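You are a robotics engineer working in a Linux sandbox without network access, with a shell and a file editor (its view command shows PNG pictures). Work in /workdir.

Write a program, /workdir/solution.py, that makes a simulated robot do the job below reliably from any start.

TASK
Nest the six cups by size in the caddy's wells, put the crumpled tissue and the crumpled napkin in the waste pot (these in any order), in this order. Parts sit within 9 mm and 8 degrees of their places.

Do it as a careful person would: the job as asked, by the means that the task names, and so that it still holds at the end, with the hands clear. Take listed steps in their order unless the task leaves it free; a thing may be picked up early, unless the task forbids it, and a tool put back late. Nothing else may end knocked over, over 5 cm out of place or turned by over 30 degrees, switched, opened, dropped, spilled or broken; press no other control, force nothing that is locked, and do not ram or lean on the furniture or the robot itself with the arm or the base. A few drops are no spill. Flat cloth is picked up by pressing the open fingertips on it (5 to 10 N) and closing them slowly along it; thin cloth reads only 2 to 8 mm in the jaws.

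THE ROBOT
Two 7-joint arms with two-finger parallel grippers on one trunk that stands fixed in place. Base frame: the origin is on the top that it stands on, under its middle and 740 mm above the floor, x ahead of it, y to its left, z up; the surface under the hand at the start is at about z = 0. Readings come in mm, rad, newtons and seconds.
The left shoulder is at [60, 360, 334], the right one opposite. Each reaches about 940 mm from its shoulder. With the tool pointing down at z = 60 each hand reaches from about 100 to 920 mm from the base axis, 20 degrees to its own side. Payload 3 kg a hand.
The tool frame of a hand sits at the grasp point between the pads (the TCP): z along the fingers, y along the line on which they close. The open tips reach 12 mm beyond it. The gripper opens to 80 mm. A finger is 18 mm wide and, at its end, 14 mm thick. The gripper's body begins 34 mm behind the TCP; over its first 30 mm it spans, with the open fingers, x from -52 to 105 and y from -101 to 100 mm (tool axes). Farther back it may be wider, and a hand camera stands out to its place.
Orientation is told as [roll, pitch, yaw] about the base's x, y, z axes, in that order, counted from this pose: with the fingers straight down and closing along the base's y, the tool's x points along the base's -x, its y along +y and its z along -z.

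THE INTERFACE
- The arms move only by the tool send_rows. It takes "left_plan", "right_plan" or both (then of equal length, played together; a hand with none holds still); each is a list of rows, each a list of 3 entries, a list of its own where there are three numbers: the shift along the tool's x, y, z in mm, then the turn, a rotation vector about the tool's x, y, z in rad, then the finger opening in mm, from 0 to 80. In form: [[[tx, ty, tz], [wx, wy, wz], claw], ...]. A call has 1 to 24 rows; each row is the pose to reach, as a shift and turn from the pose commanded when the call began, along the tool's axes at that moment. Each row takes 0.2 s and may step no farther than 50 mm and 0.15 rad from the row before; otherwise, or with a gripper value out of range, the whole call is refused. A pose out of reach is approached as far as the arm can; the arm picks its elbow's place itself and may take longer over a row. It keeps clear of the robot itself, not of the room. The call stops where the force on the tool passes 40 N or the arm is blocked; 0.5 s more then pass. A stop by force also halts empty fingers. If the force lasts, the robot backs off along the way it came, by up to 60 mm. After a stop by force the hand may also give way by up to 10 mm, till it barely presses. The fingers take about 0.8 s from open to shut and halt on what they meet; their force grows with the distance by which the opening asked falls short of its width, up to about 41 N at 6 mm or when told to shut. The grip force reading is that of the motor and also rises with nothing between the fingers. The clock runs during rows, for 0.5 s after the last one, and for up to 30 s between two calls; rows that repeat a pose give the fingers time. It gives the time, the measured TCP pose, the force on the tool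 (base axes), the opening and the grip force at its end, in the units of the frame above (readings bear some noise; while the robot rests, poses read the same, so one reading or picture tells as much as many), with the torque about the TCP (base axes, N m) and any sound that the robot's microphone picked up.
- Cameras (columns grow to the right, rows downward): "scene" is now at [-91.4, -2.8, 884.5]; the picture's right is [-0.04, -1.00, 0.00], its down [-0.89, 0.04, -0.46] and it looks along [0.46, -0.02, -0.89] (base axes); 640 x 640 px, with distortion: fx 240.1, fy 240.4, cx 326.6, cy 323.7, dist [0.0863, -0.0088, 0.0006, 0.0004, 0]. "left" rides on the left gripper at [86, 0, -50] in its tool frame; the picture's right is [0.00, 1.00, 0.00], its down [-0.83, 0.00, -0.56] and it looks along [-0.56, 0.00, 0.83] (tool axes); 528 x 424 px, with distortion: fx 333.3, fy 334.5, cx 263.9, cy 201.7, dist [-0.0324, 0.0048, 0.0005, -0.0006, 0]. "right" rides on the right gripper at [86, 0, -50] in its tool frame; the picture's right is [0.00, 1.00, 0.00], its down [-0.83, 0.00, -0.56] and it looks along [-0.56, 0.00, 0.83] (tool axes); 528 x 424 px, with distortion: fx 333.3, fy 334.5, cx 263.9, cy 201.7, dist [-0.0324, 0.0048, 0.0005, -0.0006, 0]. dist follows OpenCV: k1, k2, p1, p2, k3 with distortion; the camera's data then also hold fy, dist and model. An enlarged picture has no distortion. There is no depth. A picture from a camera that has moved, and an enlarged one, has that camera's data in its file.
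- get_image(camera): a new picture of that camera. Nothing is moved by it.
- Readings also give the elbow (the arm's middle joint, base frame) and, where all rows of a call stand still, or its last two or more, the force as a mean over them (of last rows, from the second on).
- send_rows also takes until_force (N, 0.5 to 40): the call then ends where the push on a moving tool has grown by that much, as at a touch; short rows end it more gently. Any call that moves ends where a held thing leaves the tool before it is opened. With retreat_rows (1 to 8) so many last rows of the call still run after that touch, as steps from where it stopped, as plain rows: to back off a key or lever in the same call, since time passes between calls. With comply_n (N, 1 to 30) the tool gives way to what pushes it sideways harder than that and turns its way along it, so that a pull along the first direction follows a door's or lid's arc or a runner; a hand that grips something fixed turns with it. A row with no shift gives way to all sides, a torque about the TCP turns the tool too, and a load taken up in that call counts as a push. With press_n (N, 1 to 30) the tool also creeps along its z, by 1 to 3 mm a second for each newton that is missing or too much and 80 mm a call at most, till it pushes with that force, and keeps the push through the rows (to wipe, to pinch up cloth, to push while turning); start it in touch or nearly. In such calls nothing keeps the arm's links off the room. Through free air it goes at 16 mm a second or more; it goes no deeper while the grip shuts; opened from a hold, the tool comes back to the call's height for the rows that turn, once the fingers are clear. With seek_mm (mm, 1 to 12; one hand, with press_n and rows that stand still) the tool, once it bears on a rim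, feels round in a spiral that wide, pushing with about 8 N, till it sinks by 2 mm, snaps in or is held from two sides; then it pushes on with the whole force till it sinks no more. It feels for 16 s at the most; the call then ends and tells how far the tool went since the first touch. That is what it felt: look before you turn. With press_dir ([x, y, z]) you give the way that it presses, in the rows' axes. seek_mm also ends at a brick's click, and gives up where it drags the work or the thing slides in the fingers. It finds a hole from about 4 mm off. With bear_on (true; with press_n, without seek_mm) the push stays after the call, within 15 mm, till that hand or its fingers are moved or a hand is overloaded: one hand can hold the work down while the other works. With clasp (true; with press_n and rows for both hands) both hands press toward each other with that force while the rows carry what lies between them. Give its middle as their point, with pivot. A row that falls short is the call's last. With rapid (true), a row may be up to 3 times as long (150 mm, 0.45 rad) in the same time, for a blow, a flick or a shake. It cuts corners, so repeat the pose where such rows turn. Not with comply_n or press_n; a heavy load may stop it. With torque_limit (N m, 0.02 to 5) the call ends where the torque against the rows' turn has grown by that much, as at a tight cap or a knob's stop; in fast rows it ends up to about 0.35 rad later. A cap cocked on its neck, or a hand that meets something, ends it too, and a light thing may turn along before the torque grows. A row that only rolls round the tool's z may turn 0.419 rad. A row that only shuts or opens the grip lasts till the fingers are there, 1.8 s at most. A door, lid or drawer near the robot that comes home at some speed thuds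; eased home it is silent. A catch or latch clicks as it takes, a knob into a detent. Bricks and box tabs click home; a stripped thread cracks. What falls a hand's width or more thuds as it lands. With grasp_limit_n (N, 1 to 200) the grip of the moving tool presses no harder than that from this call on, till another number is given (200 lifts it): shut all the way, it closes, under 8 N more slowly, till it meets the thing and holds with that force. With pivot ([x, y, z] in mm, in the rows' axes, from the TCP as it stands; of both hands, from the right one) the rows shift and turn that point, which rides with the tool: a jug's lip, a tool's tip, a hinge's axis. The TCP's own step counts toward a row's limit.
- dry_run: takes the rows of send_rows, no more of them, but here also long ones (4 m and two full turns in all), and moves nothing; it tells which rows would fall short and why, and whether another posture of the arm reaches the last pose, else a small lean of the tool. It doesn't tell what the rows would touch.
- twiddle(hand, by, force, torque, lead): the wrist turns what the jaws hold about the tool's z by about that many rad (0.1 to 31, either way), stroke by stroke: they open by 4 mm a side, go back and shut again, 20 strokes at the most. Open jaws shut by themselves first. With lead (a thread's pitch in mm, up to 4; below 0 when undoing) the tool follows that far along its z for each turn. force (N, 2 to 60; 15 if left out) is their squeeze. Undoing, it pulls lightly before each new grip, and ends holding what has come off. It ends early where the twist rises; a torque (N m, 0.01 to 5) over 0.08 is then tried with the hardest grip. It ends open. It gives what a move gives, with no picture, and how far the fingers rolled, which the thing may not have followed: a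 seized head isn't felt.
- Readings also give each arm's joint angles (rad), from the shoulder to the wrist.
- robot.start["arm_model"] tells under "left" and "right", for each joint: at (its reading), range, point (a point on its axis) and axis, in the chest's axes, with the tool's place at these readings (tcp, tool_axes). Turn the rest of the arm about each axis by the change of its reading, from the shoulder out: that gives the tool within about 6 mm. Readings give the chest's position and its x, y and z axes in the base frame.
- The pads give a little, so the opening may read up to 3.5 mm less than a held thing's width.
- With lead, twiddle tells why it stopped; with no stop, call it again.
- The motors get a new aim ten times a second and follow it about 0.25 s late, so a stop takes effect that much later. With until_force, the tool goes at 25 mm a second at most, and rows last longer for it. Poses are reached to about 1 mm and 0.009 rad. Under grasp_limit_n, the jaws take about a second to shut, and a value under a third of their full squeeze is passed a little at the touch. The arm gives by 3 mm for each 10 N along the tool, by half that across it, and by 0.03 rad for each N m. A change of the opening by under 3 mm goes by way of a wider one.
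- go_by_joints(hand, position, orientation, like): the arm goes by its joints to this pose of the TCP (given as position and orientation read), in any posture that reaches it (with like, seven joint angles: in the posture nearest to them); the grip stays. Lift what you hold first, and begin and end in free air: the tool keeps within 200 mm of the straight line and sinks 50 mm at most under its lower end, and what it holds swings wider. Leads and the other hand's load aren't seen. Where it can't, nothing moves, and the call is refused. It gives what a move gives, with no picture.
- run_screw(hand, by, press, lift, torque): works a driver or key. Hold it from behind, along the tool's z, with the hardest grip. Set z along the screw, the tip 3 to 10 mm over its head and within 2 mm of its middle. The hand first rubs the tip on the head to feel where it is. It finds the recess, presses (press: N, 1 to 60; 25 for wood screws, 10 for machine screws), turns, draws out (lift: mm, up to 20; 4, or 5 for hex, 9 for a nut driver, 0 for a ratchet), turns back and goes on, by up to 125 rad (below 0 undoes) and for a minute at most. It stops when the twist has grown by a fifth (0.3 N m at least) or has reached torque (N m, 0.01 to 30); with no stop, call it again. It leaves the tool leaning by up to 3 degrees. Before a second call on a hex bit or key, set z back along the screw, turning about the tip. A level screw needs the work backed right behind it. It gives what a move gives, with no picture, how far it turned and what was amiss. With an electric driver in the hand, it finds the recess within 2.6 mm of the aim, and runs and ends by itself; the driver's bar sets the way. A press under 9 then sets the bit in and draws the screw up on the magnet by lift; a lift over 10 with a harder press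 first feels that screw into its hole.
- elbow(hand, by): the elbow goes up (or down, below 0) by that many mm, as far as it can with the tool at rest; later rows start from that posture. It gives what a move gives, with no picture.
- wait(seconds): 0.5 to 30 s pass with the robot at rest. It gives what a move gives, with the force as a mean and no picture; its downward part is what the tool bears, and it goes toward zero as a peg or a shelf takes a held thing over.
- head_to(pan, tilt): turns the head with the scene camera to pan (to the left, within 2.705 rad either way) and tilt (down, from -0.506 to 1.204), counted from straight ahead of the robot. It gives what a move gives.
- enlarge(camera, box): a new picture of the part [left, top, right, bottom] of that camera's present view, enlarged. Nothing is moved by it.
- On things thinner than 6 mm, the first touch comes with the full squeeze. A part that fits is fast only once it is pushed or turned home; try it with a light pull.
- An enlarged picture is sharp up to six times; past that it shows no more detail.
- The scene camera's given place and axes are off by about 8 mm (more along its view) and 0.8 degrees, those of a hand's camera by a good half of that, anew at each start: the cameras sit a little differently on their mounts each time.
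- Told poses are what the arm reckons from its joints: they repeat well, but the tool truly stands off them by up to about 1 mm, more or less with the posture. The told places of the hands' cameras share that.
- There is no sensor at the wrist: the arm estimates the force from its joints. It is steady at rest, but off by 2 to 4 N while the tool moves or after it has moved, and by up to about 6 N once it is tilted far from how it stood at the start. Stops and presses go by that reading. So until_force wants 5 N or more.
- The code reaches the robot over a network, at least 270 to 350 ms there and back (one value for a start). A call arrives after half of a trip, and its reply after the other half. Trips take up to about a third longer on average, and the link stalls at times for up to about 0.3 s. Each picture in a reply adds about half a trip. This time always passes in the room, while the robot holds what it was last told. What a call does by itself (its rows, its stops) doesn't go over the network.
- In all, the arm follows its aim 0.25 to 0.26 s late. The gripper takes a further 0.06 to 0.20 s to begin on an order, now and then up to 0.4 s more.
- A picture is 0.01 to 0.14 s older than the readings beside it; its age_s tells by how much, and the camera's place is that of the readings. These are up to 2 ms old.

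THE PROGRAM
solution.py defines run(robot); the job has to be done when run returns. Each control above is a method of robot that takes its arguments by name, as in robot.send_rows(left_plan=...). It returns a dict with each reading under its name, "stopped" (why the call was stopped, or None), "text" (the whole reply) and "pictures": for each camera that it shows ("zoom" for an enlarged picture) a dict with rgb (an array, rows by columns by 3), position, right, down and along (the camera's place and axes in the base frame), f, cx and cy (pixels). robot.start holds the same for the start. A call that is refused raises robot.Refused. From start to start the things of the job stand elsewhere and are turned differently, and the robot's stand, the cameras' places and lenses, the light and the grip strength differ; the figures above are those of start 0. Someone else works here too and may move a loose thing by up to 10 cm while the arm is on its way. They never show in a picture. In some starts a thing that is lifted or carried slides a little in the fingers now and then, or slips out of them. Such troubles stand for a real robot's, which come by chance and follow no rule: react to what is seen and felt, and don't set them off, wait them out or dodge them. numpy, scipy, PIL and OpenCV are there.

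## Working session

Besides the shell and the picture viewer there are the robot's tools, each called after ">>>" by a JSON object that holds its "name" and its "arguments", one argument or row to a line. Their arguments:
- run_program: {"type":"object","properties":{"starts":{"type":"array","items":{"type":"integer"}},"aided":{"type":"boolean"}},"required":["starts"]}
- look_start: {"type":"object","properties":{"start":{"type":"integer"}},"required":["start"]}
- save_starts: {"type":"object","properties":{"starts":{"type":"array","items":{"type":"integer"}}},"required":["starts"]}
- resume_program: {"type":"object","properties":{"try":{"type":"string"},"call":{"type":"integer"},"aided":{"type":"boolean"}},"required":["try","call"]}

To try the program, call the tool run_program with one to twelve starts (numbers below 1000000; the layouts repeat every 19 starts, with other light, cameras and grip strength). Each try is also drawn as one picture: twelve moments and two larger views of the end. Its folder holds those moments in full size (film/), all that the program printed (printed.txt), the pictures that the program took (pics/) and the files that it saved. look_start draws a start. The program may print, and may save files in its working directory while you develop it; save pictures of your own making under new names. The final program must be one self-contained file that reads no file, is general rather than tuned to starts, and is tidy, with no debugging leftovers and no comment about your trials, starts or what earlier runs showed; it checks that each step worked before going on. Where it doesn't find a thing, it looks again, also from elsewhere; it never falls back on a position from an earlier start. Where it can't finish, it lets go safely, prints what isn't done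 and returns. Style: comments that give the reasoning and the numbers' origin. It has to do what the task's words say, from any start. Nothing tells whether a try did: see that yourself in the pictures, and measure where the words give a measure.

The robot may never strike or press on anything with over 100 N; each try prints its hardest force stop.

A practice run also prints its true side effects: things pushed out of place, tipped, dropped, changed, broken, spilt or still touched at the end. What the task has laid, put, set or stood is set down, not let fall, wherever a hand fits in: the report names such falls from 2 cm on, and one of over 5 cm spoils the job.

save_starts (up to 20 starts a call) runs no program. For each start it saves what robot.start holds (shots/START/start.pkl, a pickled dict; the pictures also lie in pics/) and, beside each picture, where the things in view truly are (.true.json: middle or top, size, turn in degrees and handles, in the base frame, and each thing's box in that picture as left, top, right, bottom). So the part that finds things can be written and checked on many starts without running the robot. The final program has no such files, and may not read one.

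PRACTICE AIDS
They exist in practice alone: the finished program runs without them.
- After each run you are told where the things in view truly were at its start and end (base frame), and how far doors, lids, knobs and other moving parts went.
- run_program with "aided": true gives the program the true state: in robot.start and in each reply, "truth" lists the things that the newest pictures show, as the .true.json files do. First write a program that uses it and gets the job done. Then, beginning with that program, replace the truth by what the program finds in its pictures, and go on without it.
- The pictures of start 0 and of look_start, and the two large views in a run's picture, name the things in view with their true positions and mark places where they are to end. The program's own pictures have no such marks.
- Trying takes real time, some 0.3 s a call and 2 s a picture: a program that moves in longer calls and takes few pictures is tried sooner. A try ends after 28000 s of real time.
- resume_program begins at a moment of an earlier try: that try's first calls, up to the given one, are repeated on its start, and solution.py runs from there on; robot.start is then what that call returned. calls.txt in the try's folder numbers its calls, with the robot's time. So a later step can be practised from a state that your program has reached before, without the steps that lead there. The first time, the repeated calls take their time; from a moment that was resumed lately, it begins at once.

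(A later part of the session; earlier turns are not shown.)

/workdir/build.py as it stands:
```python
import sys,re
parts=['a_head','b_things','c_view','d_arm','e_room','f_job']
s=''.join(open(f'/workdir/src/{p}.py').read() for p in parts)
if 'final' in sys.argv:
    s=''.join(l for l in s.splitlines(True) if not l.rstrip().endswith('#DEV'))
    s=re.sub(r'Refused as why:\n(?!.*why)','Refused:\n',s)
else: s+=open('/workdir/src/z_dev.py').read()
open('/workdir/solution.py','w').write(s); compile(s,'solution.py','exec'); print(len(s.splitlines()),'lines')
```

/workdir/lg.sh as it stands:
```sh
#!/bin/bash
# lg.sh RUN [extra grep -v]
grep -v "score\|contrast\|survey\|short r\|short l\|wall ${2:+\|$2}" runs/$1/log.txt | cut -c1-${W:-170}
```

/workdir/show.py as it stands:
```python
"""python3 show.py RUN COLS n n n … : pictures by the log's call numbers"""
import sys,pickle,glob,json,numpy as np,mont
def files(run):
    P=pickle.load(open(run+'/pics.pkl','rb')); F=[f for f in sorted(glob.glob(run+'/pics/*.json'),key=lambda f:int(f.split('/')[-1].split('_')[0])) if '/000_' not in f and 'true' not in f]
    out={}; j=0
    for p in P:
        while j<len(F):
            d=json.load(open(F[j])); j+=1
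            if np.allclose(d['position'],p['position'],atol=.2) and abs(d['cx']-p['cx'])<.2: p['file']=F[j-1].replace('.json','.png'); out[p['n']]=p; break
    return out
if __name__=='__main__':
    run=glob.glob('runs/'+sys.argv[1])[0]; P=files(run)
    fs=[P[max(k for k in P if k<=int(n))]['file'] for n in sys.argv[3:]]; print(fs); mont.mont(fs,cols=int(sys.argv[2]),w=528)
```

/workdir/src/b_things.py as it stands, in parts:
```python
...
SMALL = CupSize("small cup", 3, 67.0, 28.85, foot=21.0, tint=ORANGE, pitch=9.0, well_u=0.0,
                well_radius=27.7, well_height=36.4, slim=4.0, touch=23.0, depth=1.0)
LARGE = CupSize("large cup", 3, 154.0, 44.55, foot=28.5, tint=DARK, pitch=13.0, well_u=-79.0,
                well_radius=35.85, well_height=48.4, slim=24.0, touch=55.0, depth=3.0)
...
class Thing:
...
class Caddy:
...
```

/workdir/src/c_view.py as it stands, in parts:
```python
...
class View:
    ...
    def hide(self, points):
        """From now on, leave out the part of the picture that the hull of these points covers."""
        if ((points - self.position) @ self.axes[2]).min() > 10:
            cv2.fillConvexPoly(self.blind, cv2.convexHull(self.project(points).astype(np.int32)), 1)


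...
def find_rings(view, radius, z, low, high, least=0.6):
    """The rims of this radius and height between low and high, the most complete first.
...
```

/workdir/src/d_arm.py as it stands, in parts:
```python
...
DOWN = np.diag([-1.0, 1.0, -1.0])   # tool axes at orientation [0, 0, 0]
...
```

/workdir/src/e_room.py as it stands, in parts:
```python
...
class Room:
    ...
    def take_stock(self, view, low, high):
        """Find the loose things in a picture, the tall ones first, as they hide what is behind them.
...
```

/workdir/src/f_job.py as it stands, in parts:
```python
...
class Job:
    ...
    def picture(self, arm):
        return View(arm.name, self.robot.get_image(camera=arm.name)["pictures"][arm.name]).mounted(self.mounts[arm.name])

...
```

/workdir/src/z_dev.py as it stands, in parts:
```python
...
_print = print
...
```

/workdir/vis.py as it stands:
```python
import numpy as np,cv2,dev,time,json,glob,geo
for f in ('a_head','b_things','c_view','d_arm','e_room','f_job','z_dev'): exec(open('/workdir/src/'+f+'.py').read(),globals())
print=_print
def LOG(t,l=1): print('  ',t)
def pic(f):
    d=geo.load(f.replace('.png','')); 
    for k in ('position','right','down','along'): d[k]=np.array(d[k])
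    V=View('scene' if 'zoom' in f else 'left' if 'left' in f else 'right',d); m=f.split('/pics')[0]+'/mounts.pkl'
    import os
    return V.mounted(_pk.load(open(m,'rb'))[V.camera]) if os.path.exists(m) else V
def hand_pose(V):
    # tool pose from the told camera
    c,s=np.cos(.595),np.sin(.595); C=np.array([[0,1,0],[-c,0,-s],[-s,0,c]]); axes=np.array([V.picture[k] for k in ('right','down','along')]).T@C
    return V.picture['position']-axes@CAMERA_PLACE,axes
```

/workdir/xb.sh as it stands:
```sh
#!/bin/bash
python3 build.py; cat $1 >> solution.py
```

```bash
cd /workdir && W=220 ./lg.sh 029_start12 | head -70; grep -n "survey" runs/029_start12/log.txt | head -8 | cut -c1-260
```

```text
  79.7 #39 calibrated 31 rings misfit 0.80 [('scene', 8), ('left', 11), ('right', 12)]
  84.9 #43 plan left small cup at [478.  12.] cost 0.5 pick yaw -2.88 lean 0.00 room 44 place yaw -2.88 lean [0. 0.] z 80 room 44 refusals 0
  97.5 #46 seen small cup [478.4  10.4] err [ 0.4 -0.6]
 100.7 #48 near ring ((0.66), (29.1)) of 0.66
 100.7 #48 seen small cup [478.2  11.4] err [0.2 0.4]
 106.7 #52 spread gap 22.7 bias 0.0
 108.9 #54 hold slid -0.5 gap 22.7
 108.9 #54    foot moved [ 0.5 -1.   0. ]
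 108.9 #54    true: mid err [ 0.8 -0.4 -1.2] tilt 1 (seen 1.0) foot z err 0.3
 115.2 #57 hold slid -0.5 gap 22.7
 115.2 #57    true: mid err [-0.1 -0.2 -1.7] tilt 0 (seen 0.2) foot z err -0.2
 115.2 #57 mouth (([259.5, -37.6]), ([-0.5, -0.9]), (0.25), (1.0))
 118.2 #59 hold slid 0.0 gap 22.7
 118.2 #59    true: mid err [ 0.8 -0.1 -1.2] tilt 0 (seen 0.2) foot z err -0.7
 118.2 #59 mouth (([258.8, -37.7]), ([-0.8, -0.1]), (0.5), (0.6))
 122.5 #61 seated short 0.7 force [ 0.6 -0.9  0.1]
 126.0 #64 stack off [-1.1 -0.6] rim over [  1.2  -7.8 -16.8]
 132.7 #69 plan left small cup at [599.  15.] cost 0.8 pick yaw -2.36 lean 0.00 room 26 place yaw -2.36 lean [0. 0.] z 89 room 39 refusals 0
 143.7 #72 seen small cup [599.7  14.2] err [-0.3  0.2]
 146.8 #74 near ring ((0.64), (28.6)) of 0.67
 146.8 #74 seen small cup [599.9  14.7] err [-0.1  0.7]
 154.1 #78 spread gap 22.4 bias -1.0
 156.2 #80 hold slid 0.0 gap 22.7
 156.2 #80    foot moved [1.  0.5 0. ]
 156.2 #80    true: mid err [-0.3 -0.2 -0.6] tilt 0 (seen 1.0) foot z err -0.1
 162.5 #83 hold slid -1.0 gap 22.7
 162.5 #83    true: mid err [-0.3 -0.1 -0.7] tilt 1 (seen 0.3) foot z err 0.8
 162.5 #83 mouth (([258.2, -37.6]), ([-1.8, -0.9]), (0.25), (0.94))
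 165.1 #85 hold slid -0.5 gap 22.7
 165.1 #85    true: mid err [ 0.3  0.1 -0.5] tilt 1 (seen 0.2) foot z err -0.0
 165.1 #85 mouth (([258.1, -37.8]), ([-0.1, -0.2]), (0.25), (0.6))
 170.5 #87 seated short 4.5 force [ 1.3  0.4 -1.9]
 174.0 #90 stack off [-1.7 -0.4] rim over [11.3  2.3 -6.7]
 185.7 #96 dry left of 10: left hand would fall short: row 5, 6, 7 (row 5: the arm would meet the other arm; short by 30.0 mm and 0.087 rad; another posture of the arm reaches the last pose)
 185.7 #97 dry left of 10: left hand would fall short: row 5, 6, 7, 8 (row 5: the arm would meet the other arm; short by 47.0 mm and 0.035 rad; another posture of the arm reaches the last pose)
 185.7 #98 dry left of 10: left hand would fall short: row 5, 7 (row 5: the arm would meet the other arm; short by 6.0 mm and 0.017 rad; another posture of the arm reaches the last pose)
 185.7 #99 dry left of 10: left hand would fall short: row 5, 6, 7 (row 5: the arm would meet the other arm; short by 42.0 mm and 0.035 rad; another posture of the arm reaches the last pose)
 185.7 #100 dry left of 10: left hand would fall short: row 5, 6, 7, 8 (row 5: the arm would meet the other arm; short by 68.0 mm and 0.436 rad; another posture of the arm reaches the last pose)
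 185.7 #101 dry left of 10: left hand would fall short: row 5, 6, 7 (row 5: the arm would meet the other arm; short by 23.0 mm and 0.087 rad; another posture of the arm reaches the last pose)
 185.7 #102 dry left of 10: left hand would fall short: row 5, 6, 7, 8, 9, 10 (row 5: the arm would meet the other arm; short by 45.0 mm and 0.035 rad; another posture of the arm reaches the last pose)
 185.7 #103 dry left of 10: left hand would fall short: row 5, 6, 7, 8 (row 5: the arm would meet the other arm; short by 51.0 mm and 0.401 rad; another posture of the arm reaches the last pose)
 185.7 #104 dry left of 10: left hand would fall short: row 5, 7 (row 5: the arm would meet the other arm; short by 6.0 mm and 0.017 rad; another posture of the arm reaches the last pose)
 185.7 #105 dry left of 10: left hand would fall short: row 5, 6, 7, 8 (row 5: the arm would meet the other arm; short by 79.0 mm and 0.436 rad; another posture of the arm reaches the last pose)
 185.7 #106 dry left of 10: left hand would fall short: row 5, 6, 7, 8 (row 5: the arm would meet the other arm; short by 70.0 mm and 0.175 rad; another posture of the arm reaches the last pose)
 185.7 #107 dry left of 10: left hand would fall short: row 5, 6, 7, 8 (row 5: the arm would meet the other arm; short by 41.0 mm and 0.175 rad; another posture of the arm reaches the last pose)
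 185.7 #108 dry left of 10: left hand would fall short: row 5, 6, 7, 8 (row 5: the arm would meet the other arm; short by 57.0 mm and 0.14 rad; another posture of the arm reaches the last pose)
 185.7 #109 dry left of 10: left hand would fall short: row 5, 6, 7, 8 (row 5: the arm would meet the other arm; short by 54.0 mm and 0.192 rad; another posture of the arm reaches the last pose)
 185.7 #110 dry left of 10: left hand would fall short: row 5, 6, 7, 8, 9, 10 (row 5: the arm would meet the other arm; short by 42.0 mm and 0.035 rad; another posture of the arm reaches the last pose)
 185.7 #111 dry left of 10: left hand would fall short: row 5, 7 (row 5: the arm would meet the other arm; short by 4.0 mm and 0.017 rad; another posture of the arm reaches the last pose)
 185.7 #112 dry left of 10: left hand would fall short: row 5, 6, 7, 8 (row 5: the arm would meet the other arm; short by 81.0 mm and 0.192 rad; another posture of the arm reaches the last pose)
 185.7 #113 dry left of 10: left hand would fall short: row 5, 6, 7 (row 5: the arm would meet the other arm; short by 26.0 mm and 0.105 rad; another posture of the arm reaches the last pose)
 185.7 #114 dry left of 10: left hand would fall short: row 5, 6, 7, 8 (row 5: the arm would meet the other arm; short by 88.0 mm and 0.611 rad; another posture of the arm reaches the last pose)
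 185.7 #115 dry left of 10: left hand would fall short: row 5, 6, 7, 8 (row 5: the arm would meet the other arm; short by 59.0 mm and 0.035 rad; another posture of the arm reaches the last pose)
 185.7 #116 dry left of 10: left hand would fall short: row 5, 6, 7, 8 (row 5: the arm would meet the other arm; short by 75.0 mm and 0.052 rad; another posture of the arm reaches the last pose)
 185.7 #117 dry left of 10: left hand would fall short: row 5, 6, 7, 8 (row 5: the arm would meet the other arm; short by 40.0 mm and 0.105 rad; another posture of the arm reaches the last pose)
 185.7 #118 dry left of 10: left hand would fall short: row 5, 6, 7, 8 (row 5: the arm would meet the other arm; short by 76.0 mm and 0.506 rad; another posture of the arm reaches the last pose)
 185.7 #119 dry left of 10: left hand would fall short: row 5, 6, 7, 8 (row 5: the arm would meet the other arm; short by 68.0 mm and 0.052 rad; another posture of the arm reaches the last pose)
 185.7 #120 dry left of 10: left hand would fall short: row 5, 6, 7, 8 (row 5: the arm would meet the other arm; short by 47.0 mm and 0.035 rad; another posture of the arm reaches the last pose)
 185.7 #121 dry left of 10: left hand would fall short: row 5, 6, 7 (row 5: the arm would meet the other arm; short by 26.0 mm and 0.105 rad; another posture of the arm reaches the last pose)
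 185.7 #122 dry left of 10: left hand would fall short: row 5, 7 (row 5: the arm would meet the other arm; short by 6.0 mm and 0.017 rad; another posture of the arm reaches the last pose)
 185.7 #123 dry left of 10: left hand would fall short: row 5, 6, 7 (row 5: the arm would meet the other arm; short by 42.0 mm and 0.035 rad; another posture of the arm reaches the last pose)
 185.7 #124 dry left of 10: left hand would fall short: row 5, 6, 7, 8 (row 5: the arm would meet the other arm; short by 68.0 mm and 0.436 rad; another posture of the arm reaches the last pose)
 185.7 #125 dry left of 10: left hand would fall short: row 5, 6, 7 (row 5: the arm would meet the other arm; short by 45.0 mm and 0.035 rad; another posture of the arm reaches the last pose)
 185.7 #126 plan right small cup at [ 183. -236.] cost 7.3 pick yaw 0.79 lean 0.55 room 34 place yaw 0.79 lean [0.   0.55] z 66 room 67 refusals 6
 201.4 #128 Setback: the small cup is no longer where it was.
 212.6 #134 dry left of 10: left hand would fall short: row 5, 6, 7 (row 5: the arm would meet the other arm; short by 26.0 mm and 0.07 rad; another posture of the arm reaches the last pose)
 212.6 #135 dry left of 10: left hand would fall short: row 5, 6, 7, 8, 9, 10 (row 5: the arm would meet the other arm; short by 42.0 mm and 0.035 rad; another posture of the arm reaches the last pose)
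 212.6 #136 dry left of 10: left hand would fall short: row 5, 7 (row 5: the arm would meet the other arm; short by 19.0 mm and 0.07 rad; another posture of the arm reaches the last pose)
 212.6 #137 dry left of 10: left hand would fall short: row 5, 6, 7 (row 5: the arm would meet the other arm; short by 40.0 mm and 0.035 rad; another posture of the arm reaches the last pose)
 212.6 #138 dry left of 10: left hand would fall short: row 5, 6, 7, 8 (row 5: the arm would meet the other arm; short by 68.0 mm and 0.436 rad; another posture of the arm reaches the last pose)
10:  84.9 #42 survey caddy [260. -37.] 43 err (([0., 0.]), (0.7)) l[195 251]e1 l[346 179]e0 l[ 363 -315]e1 s[478  12]e1 s[ 183 -236]e1 s[599  15]e2 p[425 334]e1 p[ 232 -326]e3
34: 132.7 #68 survey caddy [260. -37.] 43 err (([0., 0.]), (0.7)) l[195 251]e1 l[346 179]e0 l[ 363 -315]e1 s[ 183 -236]e1 s[599  15]e2 p[424 334]e2 p[ 231 -327]e2
58: 180.3 #94 survey caddy [260. -37.] 43 err (([0., 0.]), (0.7)) l[195 251]e1 l[346 179]e0 l[ 364 -315]e1 s[ 183 -236]e1 p[425 334]e1 p[ 232 -326]e3
92: 206.8 #132 survey caddy [260. -37.] 43 err (([0., 0.]), (0.7)) l[195 251]e1 l[346 179]e0 l[ 363 -315]e1 s[ 183 -236]e1 p[425 334]e1 p[ 232 -326]e3
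126: 233.8 #170 survey caddy [260. -37.] 43 err (([0., 0.]), (0.7)) l[195 251]e1 l[346 179]e0 l[ 363 -315]e1 s[ 183 -236]e1 p[424 334]e2 p[ 232 -326]e3
160: 261.2 #208 survey caddy [260. -37.] 43 err (([0., 0.]), (0.7)) l[195 251]e1 l[346 179]e0 l[ 363 -315]e1 s[ 183 -236]e1 p[425 335]e1 p[ 231 -326]e3
194: 288.4 #246 survey caddy [260. -37.] 43 err (([0., 0.]), (0.7)) l[195 251]e1 l[346 179]e0 l[ 363 -315]e1 s[ 183 -236]e1 p[425 334]e1 p[ 231 -326]e3
243: 345.6 #300 survey caddy [260. -37.] 43 err (([0., 0.]), (0.7)) l[195 251]e1 l[346 179]e0 l[ 363 -315]e1 s[481   1]e1 p[425 334]e1 p[ 232 -326]e3
```

```bash
cd /workdir && cat > t27.py <<'E'
exec(open('vis.py').read())
import show
P=show.files('runs/029_start12'); p=P[128]; V=pic(p['file'])
class A: 
    def __init__(s,y): s.shoulder=np.array([60,y,334.])
R=Room([A(360),A(-360)]); R.caddy=Caddy(np.array([260,-37.]),np.radians(43)); R.done[SMALL]=2
R.loose=[Thing(LARGE,np.array([195,251.])),Thing(LARGE,np.array([346,179.])),Thing(LARGE,np.array([363,-315.])),Thing(SMALL,np.array([183,-236.]))]
at,axes=hand_pose(V)
for side in (-1,1):
    V.hide(at+np.array([[x, side * (2 + y), z] for x in (-13, 13) for y, z in ((-2, 15), (17, 15), (-2, -34), (32, -34))])@axes.T)
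a=np.array([183,-236.])
print([(r.at,r.radius,r.share) for r in find_rings(V,SMALL.radius,SMALL.height,a-160,a+160)])
print([(r.at,r.radius,r.share) for r in find_rings(V,LARGE.radius,LARGE.height,a-160,a+160)])
R.take_stock(V,a-160,a+160)
print([(t.kind.name,t.at) for t in R.loose])
im=V.picture['rgb'].copy(); im[V.blind>0]//=2
cv2.imwrite('m.png',cv2.resize(im[...,::-1],None,fx=1.6,fy=1.6))
E
python3 t27.py
```

```text
[(array([ 183.9 , -236.35]), np.float64(27.6), np.float64(0.6555555555555556))]
[]
[('large cup', array([195., 251.])), ('large cup', array([346., 179.])), ('large cup', array([ 363., -315.])), ('small cup', array([ 183.9 , -236.35])), ('paper wad', array([ 233.5, -325.5]))]
```

View /workdir/m.png

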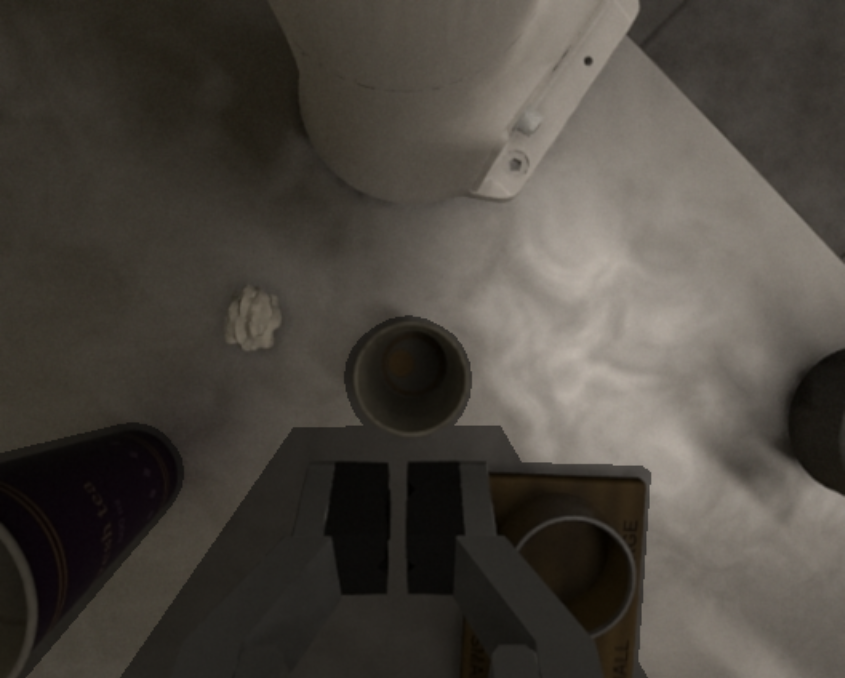

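```bash
cd /workdir && cat t25.py; timeout 500 python3 t25.py 2>&1 | tail -70 | cut -c1-200
```

```text
from vis import *
import show,sys
def patches(view,low,high,k):
    cells = grid(low - 40, high + 40, 1.0); z=13
    crispness = 0
    for channel, weight in ((view.light, 1.0), (view.warm, 0.5)):
        top = view.sample(cv2.GaussianBlur(channel, (0, 0), 0.8), lifted(cells, z))
        top = cv2.GaussianBlur(top, (5, 5), 0.8)
        crispness = crispness + weight * np.hypot(*np.gradient(top - cv2.GaussianBlur(top, (9, 9), 2.5)))
    seen = np.isfinite(crispness); grain = np.median(crispness[seen])
    marked = np.uint8(np.nan_to_num(crispness) > k*max(0.008, 3.5 * grain))
    small, wide = (cv2.getStructuringElement(cv2.MORPH_ELLIPSE, (mm, mm)) for mm in (7, 15))
    solid = binary_fill_holes(cv2.morphologyEx(marked, cv2.MORPH_CLOSE, small))
    m=cv2.morphologyEx(np.uint8(solid), cv2.MORPH_OPEN, wide)
    return [(cells[l[:,0,1],l[:,0,0]],cv2.contourArea(l)) for l in cv2.findContours(m, cv2.RETR_EXTERNAL, cv2.CHAIN_APPROX_NONE)[0]]
for run in sorted(glob.glob('runs/018*')+glob.glob('runs/021*17')+glob.glob('runs/029*')):
    P=show.files(run)
    for p in P.values():
        if 'confirm' not in p['tags']: continue
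        V=pic(p['file']); tcp,ax=hand_pose(V)
        for o in p['truth']:
            if 'crumpled' in o['name'] and apart(o['centre'],tcp)<15:
                at=np.array(o['centre'][:2]); s='%s %s z%3.0f'%(p['file'][5:].replace('/pics','')[:-4].ljust(22),o['name'][9],tcp[2])
                for k in (1,1.5,2.2,3.2):
                    c=[(ol,a) for ol,a in patches(V,at-100,at+100,k) if apart(ol.mean(0),at)<25]
                    s+=' | %4.0f w%2.0f e%4.1f'%(c[0][1],np.ptp(c[0][0]@around(24).T,axis=0).max(),apart((c[0][0].min(0)+c[0][0].max(0))/2,at)) if c else ' |       -       '
                print(s)
018_start0/246_right   t z251 | 1418 w47 e 1.4 | 1194 w43 e 0.5 |  992 w42 e 1.1 |       -       
018_start0/251_right   t z 53 | 1375 w48 e 1.0 | 1238 w46 e 1.1 |  486 w32 e11.0 |  176 w16 e11.7
018_start0/277_left    n z252 | 1508 w46 e 1.8 | 1276 w44 e 1.5 | 1150 w40 e 0.7 |       -       
018_start0/281_left    n z 53 | 1612 w49 e 1.4 | 1506 w48 e 1.6 | 1373 w46 e 1.5 | 1162 w42 e 1.1
018_start9/237_left    n z250 | 1570 w47 e 2.0 | 1428 w46 e 2.5 | 1288 w44 e 2.5 | 1150 w41 e 2.5
018_start9/241_left    n z 52 | 1564 w47 e 2.1 | 1453 w46 e 2.2 | 1294 w44 e 2.9 | 1144 w41 e 2.8
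018_start9/271_left    t z248 | 1438 w47 e 3.9 | 1265 w44 e 3.2 |  923 w41 e 4.9 |  544 w33 e 8.9
018_start9/275_left    t z 51 | 1784 w56 e 1.1 | 1616 w53 e 1.4 |       -        |       -       
021_start17/257_left   n z252 | 1424 w46 e 2.1 | 1188 w41 e 1.6 |       -        |       -       
021_start17/262_left   n z 53 | 1582 w53 e 1.8 | 1436 w52 e 1.6 |       -        |       -       
021_start17/289_left   t z248 | 1560 w52 e 2.1 | 1038 w44 e 5.9 |  368 w25 e14.3 |  186 w17 e13.5
021_start17/293_left   t z 52 | 1451 w48 e 1.5 |  748 w36 e 8.7 |  420 w28 e12.1 |       -       
029_start1/428_right   n z251 | 1614 w50 e 3.2 | 1426 w48 e 2.1 | 1224 w44 e 2.5 |       -       
029_start1/432_right   n z 53 | 2561 w79 e 8.6 | 2324 w74 e 6.6 | 1880 w60 e 1.5 | 1654 w53 e 1.1
029_start1/443_right   n z250 | 1600 w50 e 2.1 | 1398 w45 e 1.8 | 1210 w43 e 2.5 |  194 w17 e12.4
029_start1/447_right   n z 52 | 2615 w82 e10.5 | 2257 w69 e 3.6 | 1910 w60 e 1.5 | 1688 w53 e 2.1
029_start1/455_left    n z252 | 1254 w44 e 1.5 |  338 w26 e10.1 |       -        |       -       
029_start1/460_left    n z 53 | 1470 w45 e 1.6 | 1259 w43 e 1.5 | 1124 w40 e 2.2 |       -       
029_start1/486_left    t z250 | 1338 w46 e 1.6 | 1078 w43 e 0.7 |       -        |       -       
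029_start1/499_left    t z251 |  943 w43 e 2.9 |  332 w25 e10.1 |  188 w17 e10.9 |       -       
029_start1/504_left    t z 53 | 1331 w45 e 2.1 | 1020 w43 e 1.8 |       -        |       -       
029_start1/525_left    t z252 | 1448 w48 e 0.5 | 1195 w42 e 0.0 |       -        |       -       
029_start1/538_left    t z250 | 1420 w48 e 1.0 | 1205 w45 e 0.7 |       -        |       -       
029_start1/542_left    t z 53 | 1322 w43 e 1.6 | 1025 w39 e 2.5 |       -        |       -       
029_start12/647_left   n z251 | 1470 w47 e 0.5 | 1318 w45 e 0.7 | 1151 w41 e 0.5 | 1086 w41 e 0.0
029_start12/651_left   n z 53 | 1586 w51 e 0.0 |       -        |       -        |       -       
029_start12/679_right  t z249 | 1150 w45 e 0.7 |  890 w41 e 2.5 |  688 w38 e 3.0 |  476 w31 e 4.0
029_start12/697_right  t z 52 | 1427 w47 e 2.0 | 1235 w45 e 1.1 |  540 w42 e 2.1 |       -       
029_start14/466_left   n z251 | 1356 w45 e 0.7 | 1196 w44 e 1.0 |       -        |       -       
029_start14/470_left   n z 53 | 1530 w49 e 2.5 | 1393 w47 e 2.2 | 1277 w45 e 2.5 |       -       
029_start14/497_right  t z251 | 1536 w49 e 1.6 | 1244 w45 e 1.8 |       -        |       -       
029_start14/501_right  t z 53 | 1681 w59 e 2.0 |  972 w44 e 7.0 |  408 w25 e13.1 |       -       
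029_start14/508_right  t z250 | 1552 w49 e 2.1 | 1266 w44 e 1.6 |       -        |       -       
029_start14/512_right  t z 52 | 1574 w57 e 2.2 |  766 w37 e 8.4 |  350 w25 e13.7 |  162 w15 e13.8
029_start2/301_left    n z251 | 1596 w48 e 1.6 | 1406 w46 e 1.8 | 1172 w41 e 1.5 | 1102 w41 e 1.0
029_start2/305_left    n z 53 | 1832 w55 e 2.5 | 1696 w53 e 1.8 |  579 w37 e 9.3 |       -       
029_start2/333_left    t z252 | 1509 w52 e 1.4 | 1367 w49 e 1.4 | 1114 w46 e 3.4 |  268 w22 e14.6
029_start2/338_left    t z 53 | 1470 w48 e 0.7 | 1312 w46 e 0.0 |  352 w25 e12.2 |       -       
029_start5/310_right   n z251 |       -        |       -        |       -        |       -       
029_start5/331_right   n z248 |  280 w23 e17.5 |  260 w22 e17.4 |  179 w17 e17.2 |       -       
029_start5/355_right   n z251 |  232 w20 e17.3 |  162 w16 e17.2 |       -        |       -       
029_start5/378_right   n z252 |  279 w23 e17.5 |  223 w20 e17.1 |  162 w16 e17.4 |       -       
029_start5/401_right   n z249 | 1656 w48 e 3.0 | 1532 w47 e 3.0 | 1410 w46 e 2.5 | 1236 w42 e 3.0
029_start5/408_right   n z 53 | 2336 w67 e 0.0 | 2148 w64 e 1.1 | 1982 w62 e 1.8 |  172 w16 e17.5
029_start5/432_right   n z253 |       -        |       -        |       -        |       -       
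```

```bash
cd /workdir && W=200 ./lg.sh 029_start14 "dry" | tail -32; grep -h "wad gap\|pot gap" runs/0{18,21,29}_*/log.txt | cut -c1-100
```

```text
 696.8 #426 wad gap 35.5
 710.1 #432 plan left paper wad at [358. 299.] cost 6.6 pick yaw -3.77 lean -0.10 room 125 place yaw -3.77 lean [-0.  -0.1] z 48 room 10 refusals 0
 714.4 #436 pot edge 18 points, [2.24 2.5 ]
 719.2 #438 pot gap 34.8 z 49.2 short -0.1
 723.9 #441 pot change [2695, 1549, 942, 597]
 730.9 #446 plan right paper wad at [ 438. -420.] cost 12.2 pick yaw -0.52 lean 0.00 room 54 place yaw -0.63 lean [0.  0.3] z 57 room 10 refusals 0
 737.5 #448 seen paper wad [ 436. -419.] err [-1.  2.]
 737.5 #449 plan right paper wad at [ 436. -419.] cost 10.6 pick yaw 1.31 lean 0.00 room 54 place yaw -0.63 lean [0.  0.3] z 57 room 10 refusals 0
 745.7 #452 Setback: the paper wad is no longer where it was.
 752.2 #457 plan right paper wad at [ 438. -420.] cost 12.6 pick yaw -0.52 lean 0.00 room 54 place yaw -0.63 lean [0.  0.3] z 57 room 10 refusals 0
 759.0 #459 seen paper wad [ 436.5 -419.5] err [-0.5  1.5]
 759.0 #460 plan right paper wad at [ 436. -420.] cost 10.9 pick yaw 0.79 lean 0.00 room 54 place yaw -0.63 lean [0.  0.3] z 57 room 10 refusals 0
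 766.4 #463 seen paper wad [ 438.5 -419.5] err [1.5 1.5]
 772.5 #466 STOP send_rows stopped in row 1 (right hand): the held thing left the tool; the commanded pose is now the measured one
 772.5 #466 wad gap 26.3
 779.3 #470 plan right paper wad at [ 438. -420.] cost 8.8 pick yaw -0.63 lean 0.30 room 129 place yaw -0.63 lean [0.  0.3] z 57 room 10 refusals 0
 784.4 #474 pot edge 14 points, [1.56 1.93]
 788.3 #476 pot gap 25.9 z 81.2 short 24.2
 791.3 #478 pot change [185, 132, 115, 97]
 794.0 #482 plan right paper wad at [ 438. -420.] cost 8.8 pick yaw -0.63 lean 0.30 room 128 place yaw -0.63 lean [0.  0.3] z 57 room 10 refusals 0
 799.0 #486 pot edge 14 points, [1.55 1.74]
 803.1 #488 pot gap 25.5 z 77.9 short 20.9
 806.1 #490 pot change [67, 8, 0, 0]
 808.7 #494 plan right paper wad at [ 438. -420.] cost 8.8 pick yaw -0.63 lean 0.30 room 127 place yaw -0.63 lean [0.  0.3] z 57 room 10 refusals 0
 813.8 #498 pot edge 14 points, [1.48 1.81]
 818.2 #500 pot gap 21.5 z 68.4 short 11.4
 822.8 #503 pot change [1243, 713, 403, 228]
 835.0 #510 stack off [-0.1  1.8] rim over [23.9 14.9  5.9]
 835.0 #510 recount small cup 3
 837.8 #513 stack off [-0.4 -0.2] rim over [31.9 18.9  5.9]
 837.8 #513 recount large cup 3
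 843.0 #515 The job is done.
 395.4 #217 wad gap 34.7
 410.7 #226 pot gap 34.5 z 49.3 short 0.6
 442.5 #245 wad gap 34.3
 458.9 #254 pot gap 34.2 z 62.2 short 5.2
 391.3 #208 wad gap 34.9
 407.5 #217 pot gap 34.9 z 52.6 short -0.7
 453.8 #239 wad gap 32.6
 469.4 #248 pot gap 32.6 z 57.0 short -0.1
 426.6 #227 wad gap 32.5
 443.8 #236 pot gap 32.5 z 53.0 short 0.0
 482.2 #256 wad gap 33.6
 499.1 #265 pot gap 33.6 z 58.8 short 1.8
 731.8 #413 wad gap 34.7
 749.1 #423 pot gap 34.2 z 53.0 short 0.0
 814.3 #455 wad gap 39.5
 891.0 #492 wad gap 39.5
 910.1 #503 pot gap 39.5 z 56.9 short -0.2
 762.6 #604 wad gap 33.3
 778.9 #614 pot gap 33.3 z 48.1 short 0.0
 817.9 #648 wad gap 32.3
 833.7 #658 pot gap 32.3 z 57.0 short 0.1
 696.8 #426 wad gap 35.5
 719.2 #438 pot gap 34.8 z 49.2 short -0.1
 772.5 #466 wad gap 26.3
 788.3 #476 pot gap 25.9 z 81.2 short 24.2
 803.1 #488 pot gap 25.5 z 77.9 short 20.9
 818.2 #500 pot gap 21.5 z 68.4 short 11.4
 456.5 #268 wad gap 32.7
 473.7 #278 pot gap 32.7 z 53.2 short 0.4
 513.6 #298 wad gap 33.0
 533.8 #309 pot gap 33.0 z 57.9 short 1.8
```

```bash
cd /workdir && W=200 ./lg.sh 029_start1 "dry" | tail -52
```

```text
 638.5 #366 seated short 6.5 force [ 1.  -1.  -0.8]
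 641.3 #367 pressed to 2.3 force [-2.3  0.4 27.6]
 645.2 #370 stack off [-2.8  0.6] rim over [26. 13.  0.]
 658.2 #377 plan right paper wad at [297. 324.] cost 10.8 pick yaw 3.40 lean 0.15 room 49 place yaw 1.55 lean [-0.  -0.1] z 48 room 10 refusals 0
 666.6 #380 seen paper wad [300. 324.] err [ 2. -2.]
 666.6 #381 plan right paper wad at [300. 324.] cost 11.0 pick yaw 2.09 lean 0.00 room 54 place yaw 1.55 lean [-0.  -0.1] z 48 room 10 refusals 0
 673.9 #384 Setback: the paper wad is no longer where it was.
 688.5 #391 plan right paper wad at [297. 324.] cost 11.3 pick yaw 3.14 lean 0.15 room 49 place yaw 1.55 lean [-0.  -0.1] z 48 room 10 refusals 0
 697.0 #394 seen paper wad [299.5 324.5] err [ 1.5 -1.5]
 697.0 #395 plan right paper wad at [300. 324.] cost 11.3 pick yaw 2.09 lean 0.00 room 54 place yaw 1.55 lean [-0.  -0.1] z 48 room 10 refusals 0
 703.9 #398 Setback: the paper wad is no longer where it was.
 713.1 #404 plan left paper wad at [298. 324.] cost 11.4 pick yaw 0.00 lean 0.45 room 37 place yaw -1.59 lean [0.  0.2] z 53 room 12 refusals 0
 720.2 #406 seen paper wad [299.5 325.5] err [ 1.5 -0.5]
 720.2 #407 plan left paper wad at [300. 326.] cost 10.1 pick yaw -0.00 lean 0.45 room 37 place yaw -1.59 lean [0.  0.2] z 53 room 12 refusals 0
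 725.0 #410 seen paper wad [300. 326.] err [2. 0.]
 731.8 #413 wad gap 34.7
 739.4 #417 plan left paper wad at [300. 326.] cost 7.4 pick yaw -1.59 lean 0.20 room 124 place yaw -1.57 lean [0.  0.2] z 53 room 12 refusals 0
 744.5 #421 pot edge 20 points, [1.52 2.13]
 749.1 #423 pot gap 34.2 z 53.0 short 0.0
 753.3 #426 pot change [3124, 2368, 1924, 1282]
 763.6 #432 plan left paper wad at [ 310. -412.] cost 13.2 pick yaw -3.93 lean 0.30 room 43 place yaw -1.59 lean [0.  0.3] z 57 room 10 refusals 0
 774.3 #435 seen paper wad [ 310.5 -414.5] err [ 0.5 -1.5]
 774.3 #436 plan left paper wad at [ 310. -414.] cost 10.8 pick yaw -3.93 lean 0.30 room 43 place yaw -1.59 lean [0.  0.3] z 57 room 10 refusals 0
 778.4 #438 STOP send_rows stopped in row 2 (left hand): the arm was blocked (arm near the other arm); the commanded pose is now the measured one
 778.4 #438 Setback: the left arm stopped short (stopped in row 2 (left hand): the arm was blocked (arm near the other arm); the commanded pose is now the measured one).
 791.2 #445 plan left paper wad at [ 310. -412.] cost 13.4 pick yaw -4.19 lean 0.45 room 36 place yaw -1.59 lean [0.  0.3] z 57 room 10 refusals 0
 802.5 #448 seen paper wad [ 312.5 -414.5] err [ 2.5 -1.5]
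 802.5 #449 plan left paper wad at [ 312. -414.] cost 11.4 pick yaw -4.19 lean 0.45 room 36 place yaw -1.59 lean [0.  0.3] z 57 room 10 refusals 0
 807.5 #452 seen paper wad [ 308. -413.] err [-2.  0.]
 814.3 #455 wad gap 39.5
 819.1 #457 STOP send_rows stopped in row 6 (left hand): the arm was blocked (arm near the other arm); the commanded pose is now the measured one
 819.1 #457 carry setback: the left arm stopped short (stopped in row 6 (left hand): the arm was blocked (arm near the other arm); the commanded pose is now the measured one)
 828.6 #462 Setback: the left arm stopped short (stopped in row 6 (left hand): the arm was blocked (arm near the other arm); the commanded pose is now the measured one).
 842.5 #469 plan left paper wad at [ 308. -414.] cost 13.9 pick yaw -3.93 lean 0.30 room 43 place yaw -1.59 lean [0.  0.3] z 57 room 10 refusals 0
 852.4 #472 seen paper wad [ 309.5 -415. ] err [0.5 0. ]
 852.4 #473 plan left paper wad at [ 310. -415.] cost 11.8 pick yaw -3.93 lean 0.30 room 43 place yaw -1.59 lean [0.  0.3] z 57 room 10 refusals 0
 856.5 #475 STOP send_rows stopped in row 3 (left hand): the arm was blocked (arm near the other arm); the commanded pose is now the measured one
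 856.5 #475 Setback: the left arm stopped short (stopped in row 3 (left hand): the arm was blocked (arm near the other arm); the commanded pose is now the measured one).
 868.4 #482 plan left paper wad at [ 308. -414.] cost 14.3 pick yaw -3.93 lean 0.30 room 43 place yaw -1.59 lean [0.  0.3] z 57 room 10 refusals 0
 878.5 #485 seen paper wad [ 309.5 -413. ] err [0.5 2. ]
 878.5 #486 plan left paper wad at [ 310. -413.] cost 12.2 pick yaw -4.19 lean 0.45 room 37 place yaw -1.59 lean [0.  0.3] z 57 room 10 refusals 0
 884.4 #489 seen paper wad [ 308.  -414.5] err [-1.   0.5]
 891.0 #492 wad gap 39.5
 901.4 #497 plan left paper wad at [ 308. -414.] cost 7.4 pick yaw -1.59 lean 0.30 room 128 place yaw -1.57 lean [0.  0.3] z 57 room 10 refusals 0
 905.7 #501 pot edge 12 points, [1.47 1.92]
 910.1 #503 pot gap 39.5 z 56.9 short -0.2
 914.9 #506 pot change [2714, 2122, 1763, 1427]
 925.9 #513 stack off [ 1.4 -1. ] rim over [22. 13.  4.]
 925.9 #513 recount small cup 3
 935.6 #518 stack off [0.2 0.4] rim over [27. 14.  1.]
 935.6 #518 recount large cup 3
 940.5 #520 The job is done.
```

```bash
cd /workdir && python3 show.py 029_start14 3 463 467 473 474 478 503 && sed -n 462,480p runs/029_start14/calls.txt | cut -c1-200
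```

```text
['runs/029_start14/pics/512_right.png', 'runs/029_start14/pics/512_right.png', 'runs/029_start14/pics/522_right.png', 'runs/029_start14/pics/524_right.png', 'runs/029_start14/pics/528_right.png', 'runs/029_start14/pics/554_right.png']
462 766.4 s send_rows
463 766.7 s get_image
464 768.1 s send_rows
465 770.2 s send_rows
466 772.5 s send_rows
467 775.4 s send_rows
468 779.3 s send_rows
469 779.7 s get_image
470 780.4 s dry_run
471 781.5 s send_rows
472 781.8 s get_image
473 784.4 s send_rows
474 784.7 s get_image
475 786.0 s send_rows
476 788.3 s send_rows
477 791.3 s send_rows
478 791.7 s get_image
479 793.0 s send_rows
480 794.0 s send_rows
```

View /workdir/m.png

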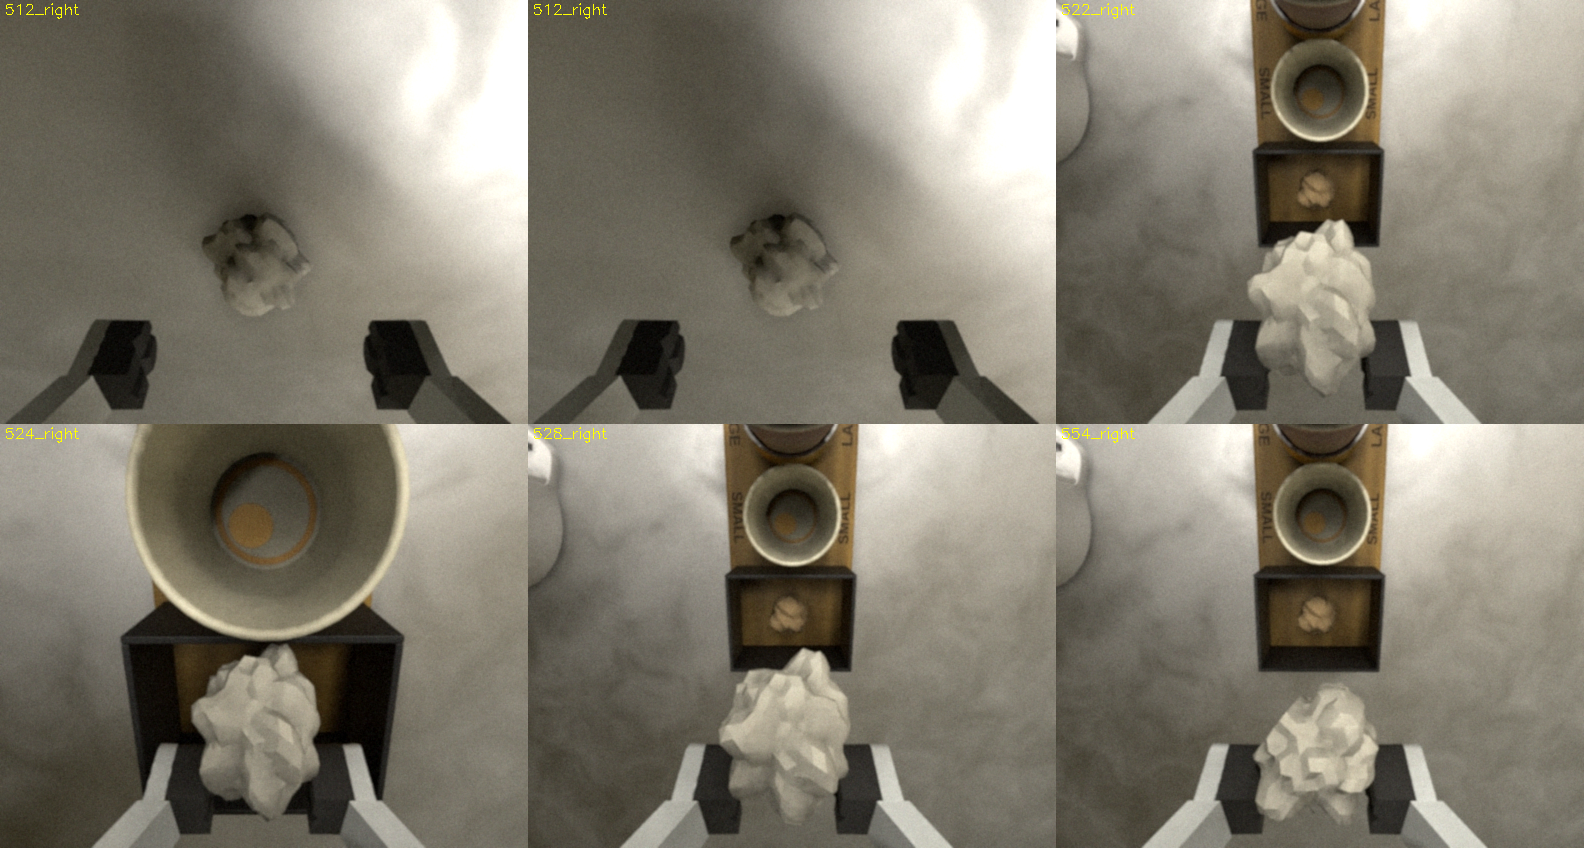

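```bash
cd /workdir && cat > x2.py <<'E'


def run(robot):
    s = robot.start
    _print([k for k in s])
    R = Rotation.from_euler("xyz", s["left_orientation"]).as_matrix() @ DOWN
    p = np.array(s["left_position"]); _print(p, s["left_elbow"], s["left_joint angles"], s["right_joint angles"])
    to = np.array([60, -360, 0.]) - [p[0], p[1], 0]; to /= np.linalg.norm(to)
    def rows(pts): return [[((np.array(q) - p) @ R).tolist(), [0, 0, 0], 62] for q in pts]
    for m in (0, 5, 10, 15, 25):
        for name, zs in (("one", [p[2], 21]), ("mid", [p[2], 200, 150, 21]), ("fine", list(np.linspace(p[2], 21, 12)))):
            t = robot.dry_run(left_plan=rows([np.array([p[0], p[1], z]) + m * to for z in zs]))["text"]
            _print(m, name, t[:200])
    r = robot.send_rows(left_plan=rows([[p[0], p[1], z] for z in np.linspace(p[2], 52, 21)[1:]]))
    _print(r["stopped"], r["left_position"], r["left_elbow"])
E
./xb.sh x2.py; sed -n 433,440p runs/029_start1/calls.txt
```

```text
1413 lines
433 770.3 s send_rows
434 774.3 s send_rows
435 774.7 s get_image
436 775.6 s dry_run
437 776.8 s send_rows
438 778.4 s send_rows
439 780.0 s send_rows
440 785.3 s go_by_joints
```

>>> {"name": "resume_program", "arguments": {
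  "try": "029_start1",
  "call": 437,
  "aided": true
}}

```text
start 1: the program ran to its end; ended at 784 s after 16 calls; force stops 0; side effects: none; picture: runs/030_start1/film.png
truly, at the start (base frame, mm): cup caddy middle [325.0, -100.0, 35.0], turned -90.0 degrees; small used cup middle [167.0, -220.0, 34.0], turned 20.0 degrees; small used cup middle [591.0, -97.0, 34.0], turned 71.0 degrees; small used cup middle [444.0, -240.0, 34.0], turned -76.0 degrees; large used cup middle [163.0, 124.0, 78.0], turned -160.0 degrees; large used cup middle [533.0, 105.0, 78.0], turned 142.0 degrees; large used cup middle [340.0, -310.0, 78.0], turned -84.0 degrees; crumpled tissue middle [310.0, -413.0, 14.0], turned 25.0 degrees; waste pot top [325.0, -181.0, 14.0], turned -90.0 degrees; crumpled napkin middle [298.0, 326.0, 12.0], turned 133.0 degrees
truly, at the end (base frame, mm): cup caddy middle [325.0, -99.0, 35.0], turned -90.0 degrees; small used cup middle [327.0, -99.0, 69.0], turned -85.0 degrees; small used cup middle [327.0, -99.0, 48.0], turned 67.0 degrees; small used cup middle [327.0, -99.0, 57.0], turned -77.0 degrees; large used cup middle [326.0, -20.0, 92.0], turned -164.0 degrees; large used cup middle [326.0, -20.0, 104.0], turned 142.0 degrees; large used cup middle [326.0, -20.0, 117.0], turned -38.0 degrees; crumpled tissue middle [310.0, -413.0, 14.0], turned 25.0 degrees; waste pot top [325.0, -180.0, 14.0], turned -90.0 degrees; crumpled napkin middle [327.0, -193.0, 26.0], turned 45.0 degrees
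_s', 'left_position', 'left_orientation', 'left_force', 'left_moment', 'left_finger_gap', 'left_finger_force', 'left_joint angles', 'left_elbow', 'right_position', 'right_orientation', 'right_force', 'right_moment', 'right_finger_gap', 'right_finger_force', 'right_joint angles', 'right_elbow', "left joints allow a turn about the tool's z of", 'chest position', 'chest axes', 'head pan, tilt', 'truth', 'pictures', 'arm_model']
[ 309.4 -414.1  249.4] [196.9, 98.0, 474.0] [0.93, 0.913, 0.604, 1.093, -0.71, 1.049, -2.358] [-0.267, 0.0, -0.284, 1.552, 0.003, 1.588, -0.105]
0 one every row is in reach
0 mid every row is in reach
0 fine every row is in reach
5 one every row is in reach
5 mid every row is in reach
5 fine every row is in reach
10 one left hand would fall short: row 2 (row 2: the arm would meet the other arm; short by 194.0 mm and 0.0 rad; another posture of the arm reaches the last pose)
10 mid left hand would fall short: row 2, 3, 4 (row 2: the arm would meet the other arm; short by 11.0 mm and 0.0 rad; another posture of the arm reaches the last pose)
10 fine left hand would fall short: row 4, 5, 6, 7, 8, 9, 10, 11, 12 (row 4: the arm would meet the other arm; short by 21.0 mm and 0.0 rad; another posture of the arm reaches the last pose)
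15 one left hand would fall short: row 2 (row 2: the arm would meet the other arm; short by 217.0 mm and 0.0 rad; another posture of the arm reaches the last pose)
15 mid left hand would fall short: row 2, 3, 4 (row 2: the arm would meet the other arm; short by 37.0 mm and 0.0 rad; another posture of the arm reaches the last pose)
15 fine left hand would fall short: row 2, 3, 4, 5, 6, 7, 8, 9, 10, 11, 12 (row 2: the arm would meet the other arm; short by 10.0 mm and 0.0 rad; another posture of the arm reaches the last pose)
25 one left hand would fall short: row 1, 2 (row 1: the arm would meet the other arm; short by 20.0 mm and 0.0 rad; another posture of the arm reaches the last pose)
25 mid left hand would fall short: row 1, 2, 3, 4 (row 1: the arm would meet the other arm; short by 20.0 mm and 0.0 rad; another posture of the arm reaches the last pose)
25 fine left hand would fall short: row 1, 2, 3, 4, 5, 6, 7, 8, 9, 10, 11, 12 (row 1: the arm would meet the other arm; short by 20.0 mm and 0.0 rad; another posture of the arm reaches the last pose)
stopped in row 3 (left hand): the arm was blocked (arm near the other arm); the commanded pose is now the measured one [309.5, -413.5, 235.5] [219.2, 101.9, 456.1]
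```

```bash
cd /workdir && wc -l src/* && tail -15 solution.py | head -5 && grep -n "find_foot\|tint=\|\.tint\b\|size\.foot\|hold\.foot" src/*.py | cut -c1-140; cp -r src src_029
```

```text
   23 src/a_head.py
  111 src/b_things.py
  328 src/c_view.py
  223 src/d_arm.py
  140 src/e_room.py
  542 src/f_job.py
    1 src/lay.py
   46 src/z_dev.py
 1414 total


def run(robot):
    s = robot.start
    _print([k for k in s])
src/b_things.py:29:SMALL = CupSize("small cup", 3, 67.0, 28.85, foot=21.0, tint=ORANGE, pitch=9.0, well_u=0.0,
src/b_things.py:31:LARGE = CupSize("large cup", 3, 154.0, 44.55, foot=28.5, tint=DARK, pitch=13.0, well_u=-79.0,
src/c_view.py:14:        self.light = self.tint((1 / 3, 1 / 3, 1 / 3))
src/c_view.py:15:        self.warm = self.tint(ORANGE)   # also high on wood and on the brown napkin
src/c_view.py:207:def find_foot(view, size, near):
src/c_view.py:210:    tint = cv2.GaussianBlur(view.tint(size.tint), (0, 0), 1.0)
src/c_view.py:211:    inside, outside = (view.sample(tint, lifted(middles + (size.foot + step) * spokes, near[2])) for step in (-1, 1))
src/e_room.py:127:                view.hide(cone(lifted(cup.at, 0), size.foot + 4, lifted(cup.at, size.height + 1), size.radius + 4))
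src/f_job.py:312:        rim, foot = pose.to_base(hold.rim), pose.to_base(hold.foot)
src/f_job.py:319:            found = find_foot(view, size, foot)
src/f_job.py:323:        view.hide(cone(foot, size.foot + 1.5, rim + hold.bias, size.radius + 3))
src/f_job.py:342:        if arm.measured().to_base(hold.foot)[2] < 10:
src/f_job.py:402:        arm.go(hold.standing(pose, lifted(spot, arm.measured().to_base(hold.foot)[2])), step=35.0)
```

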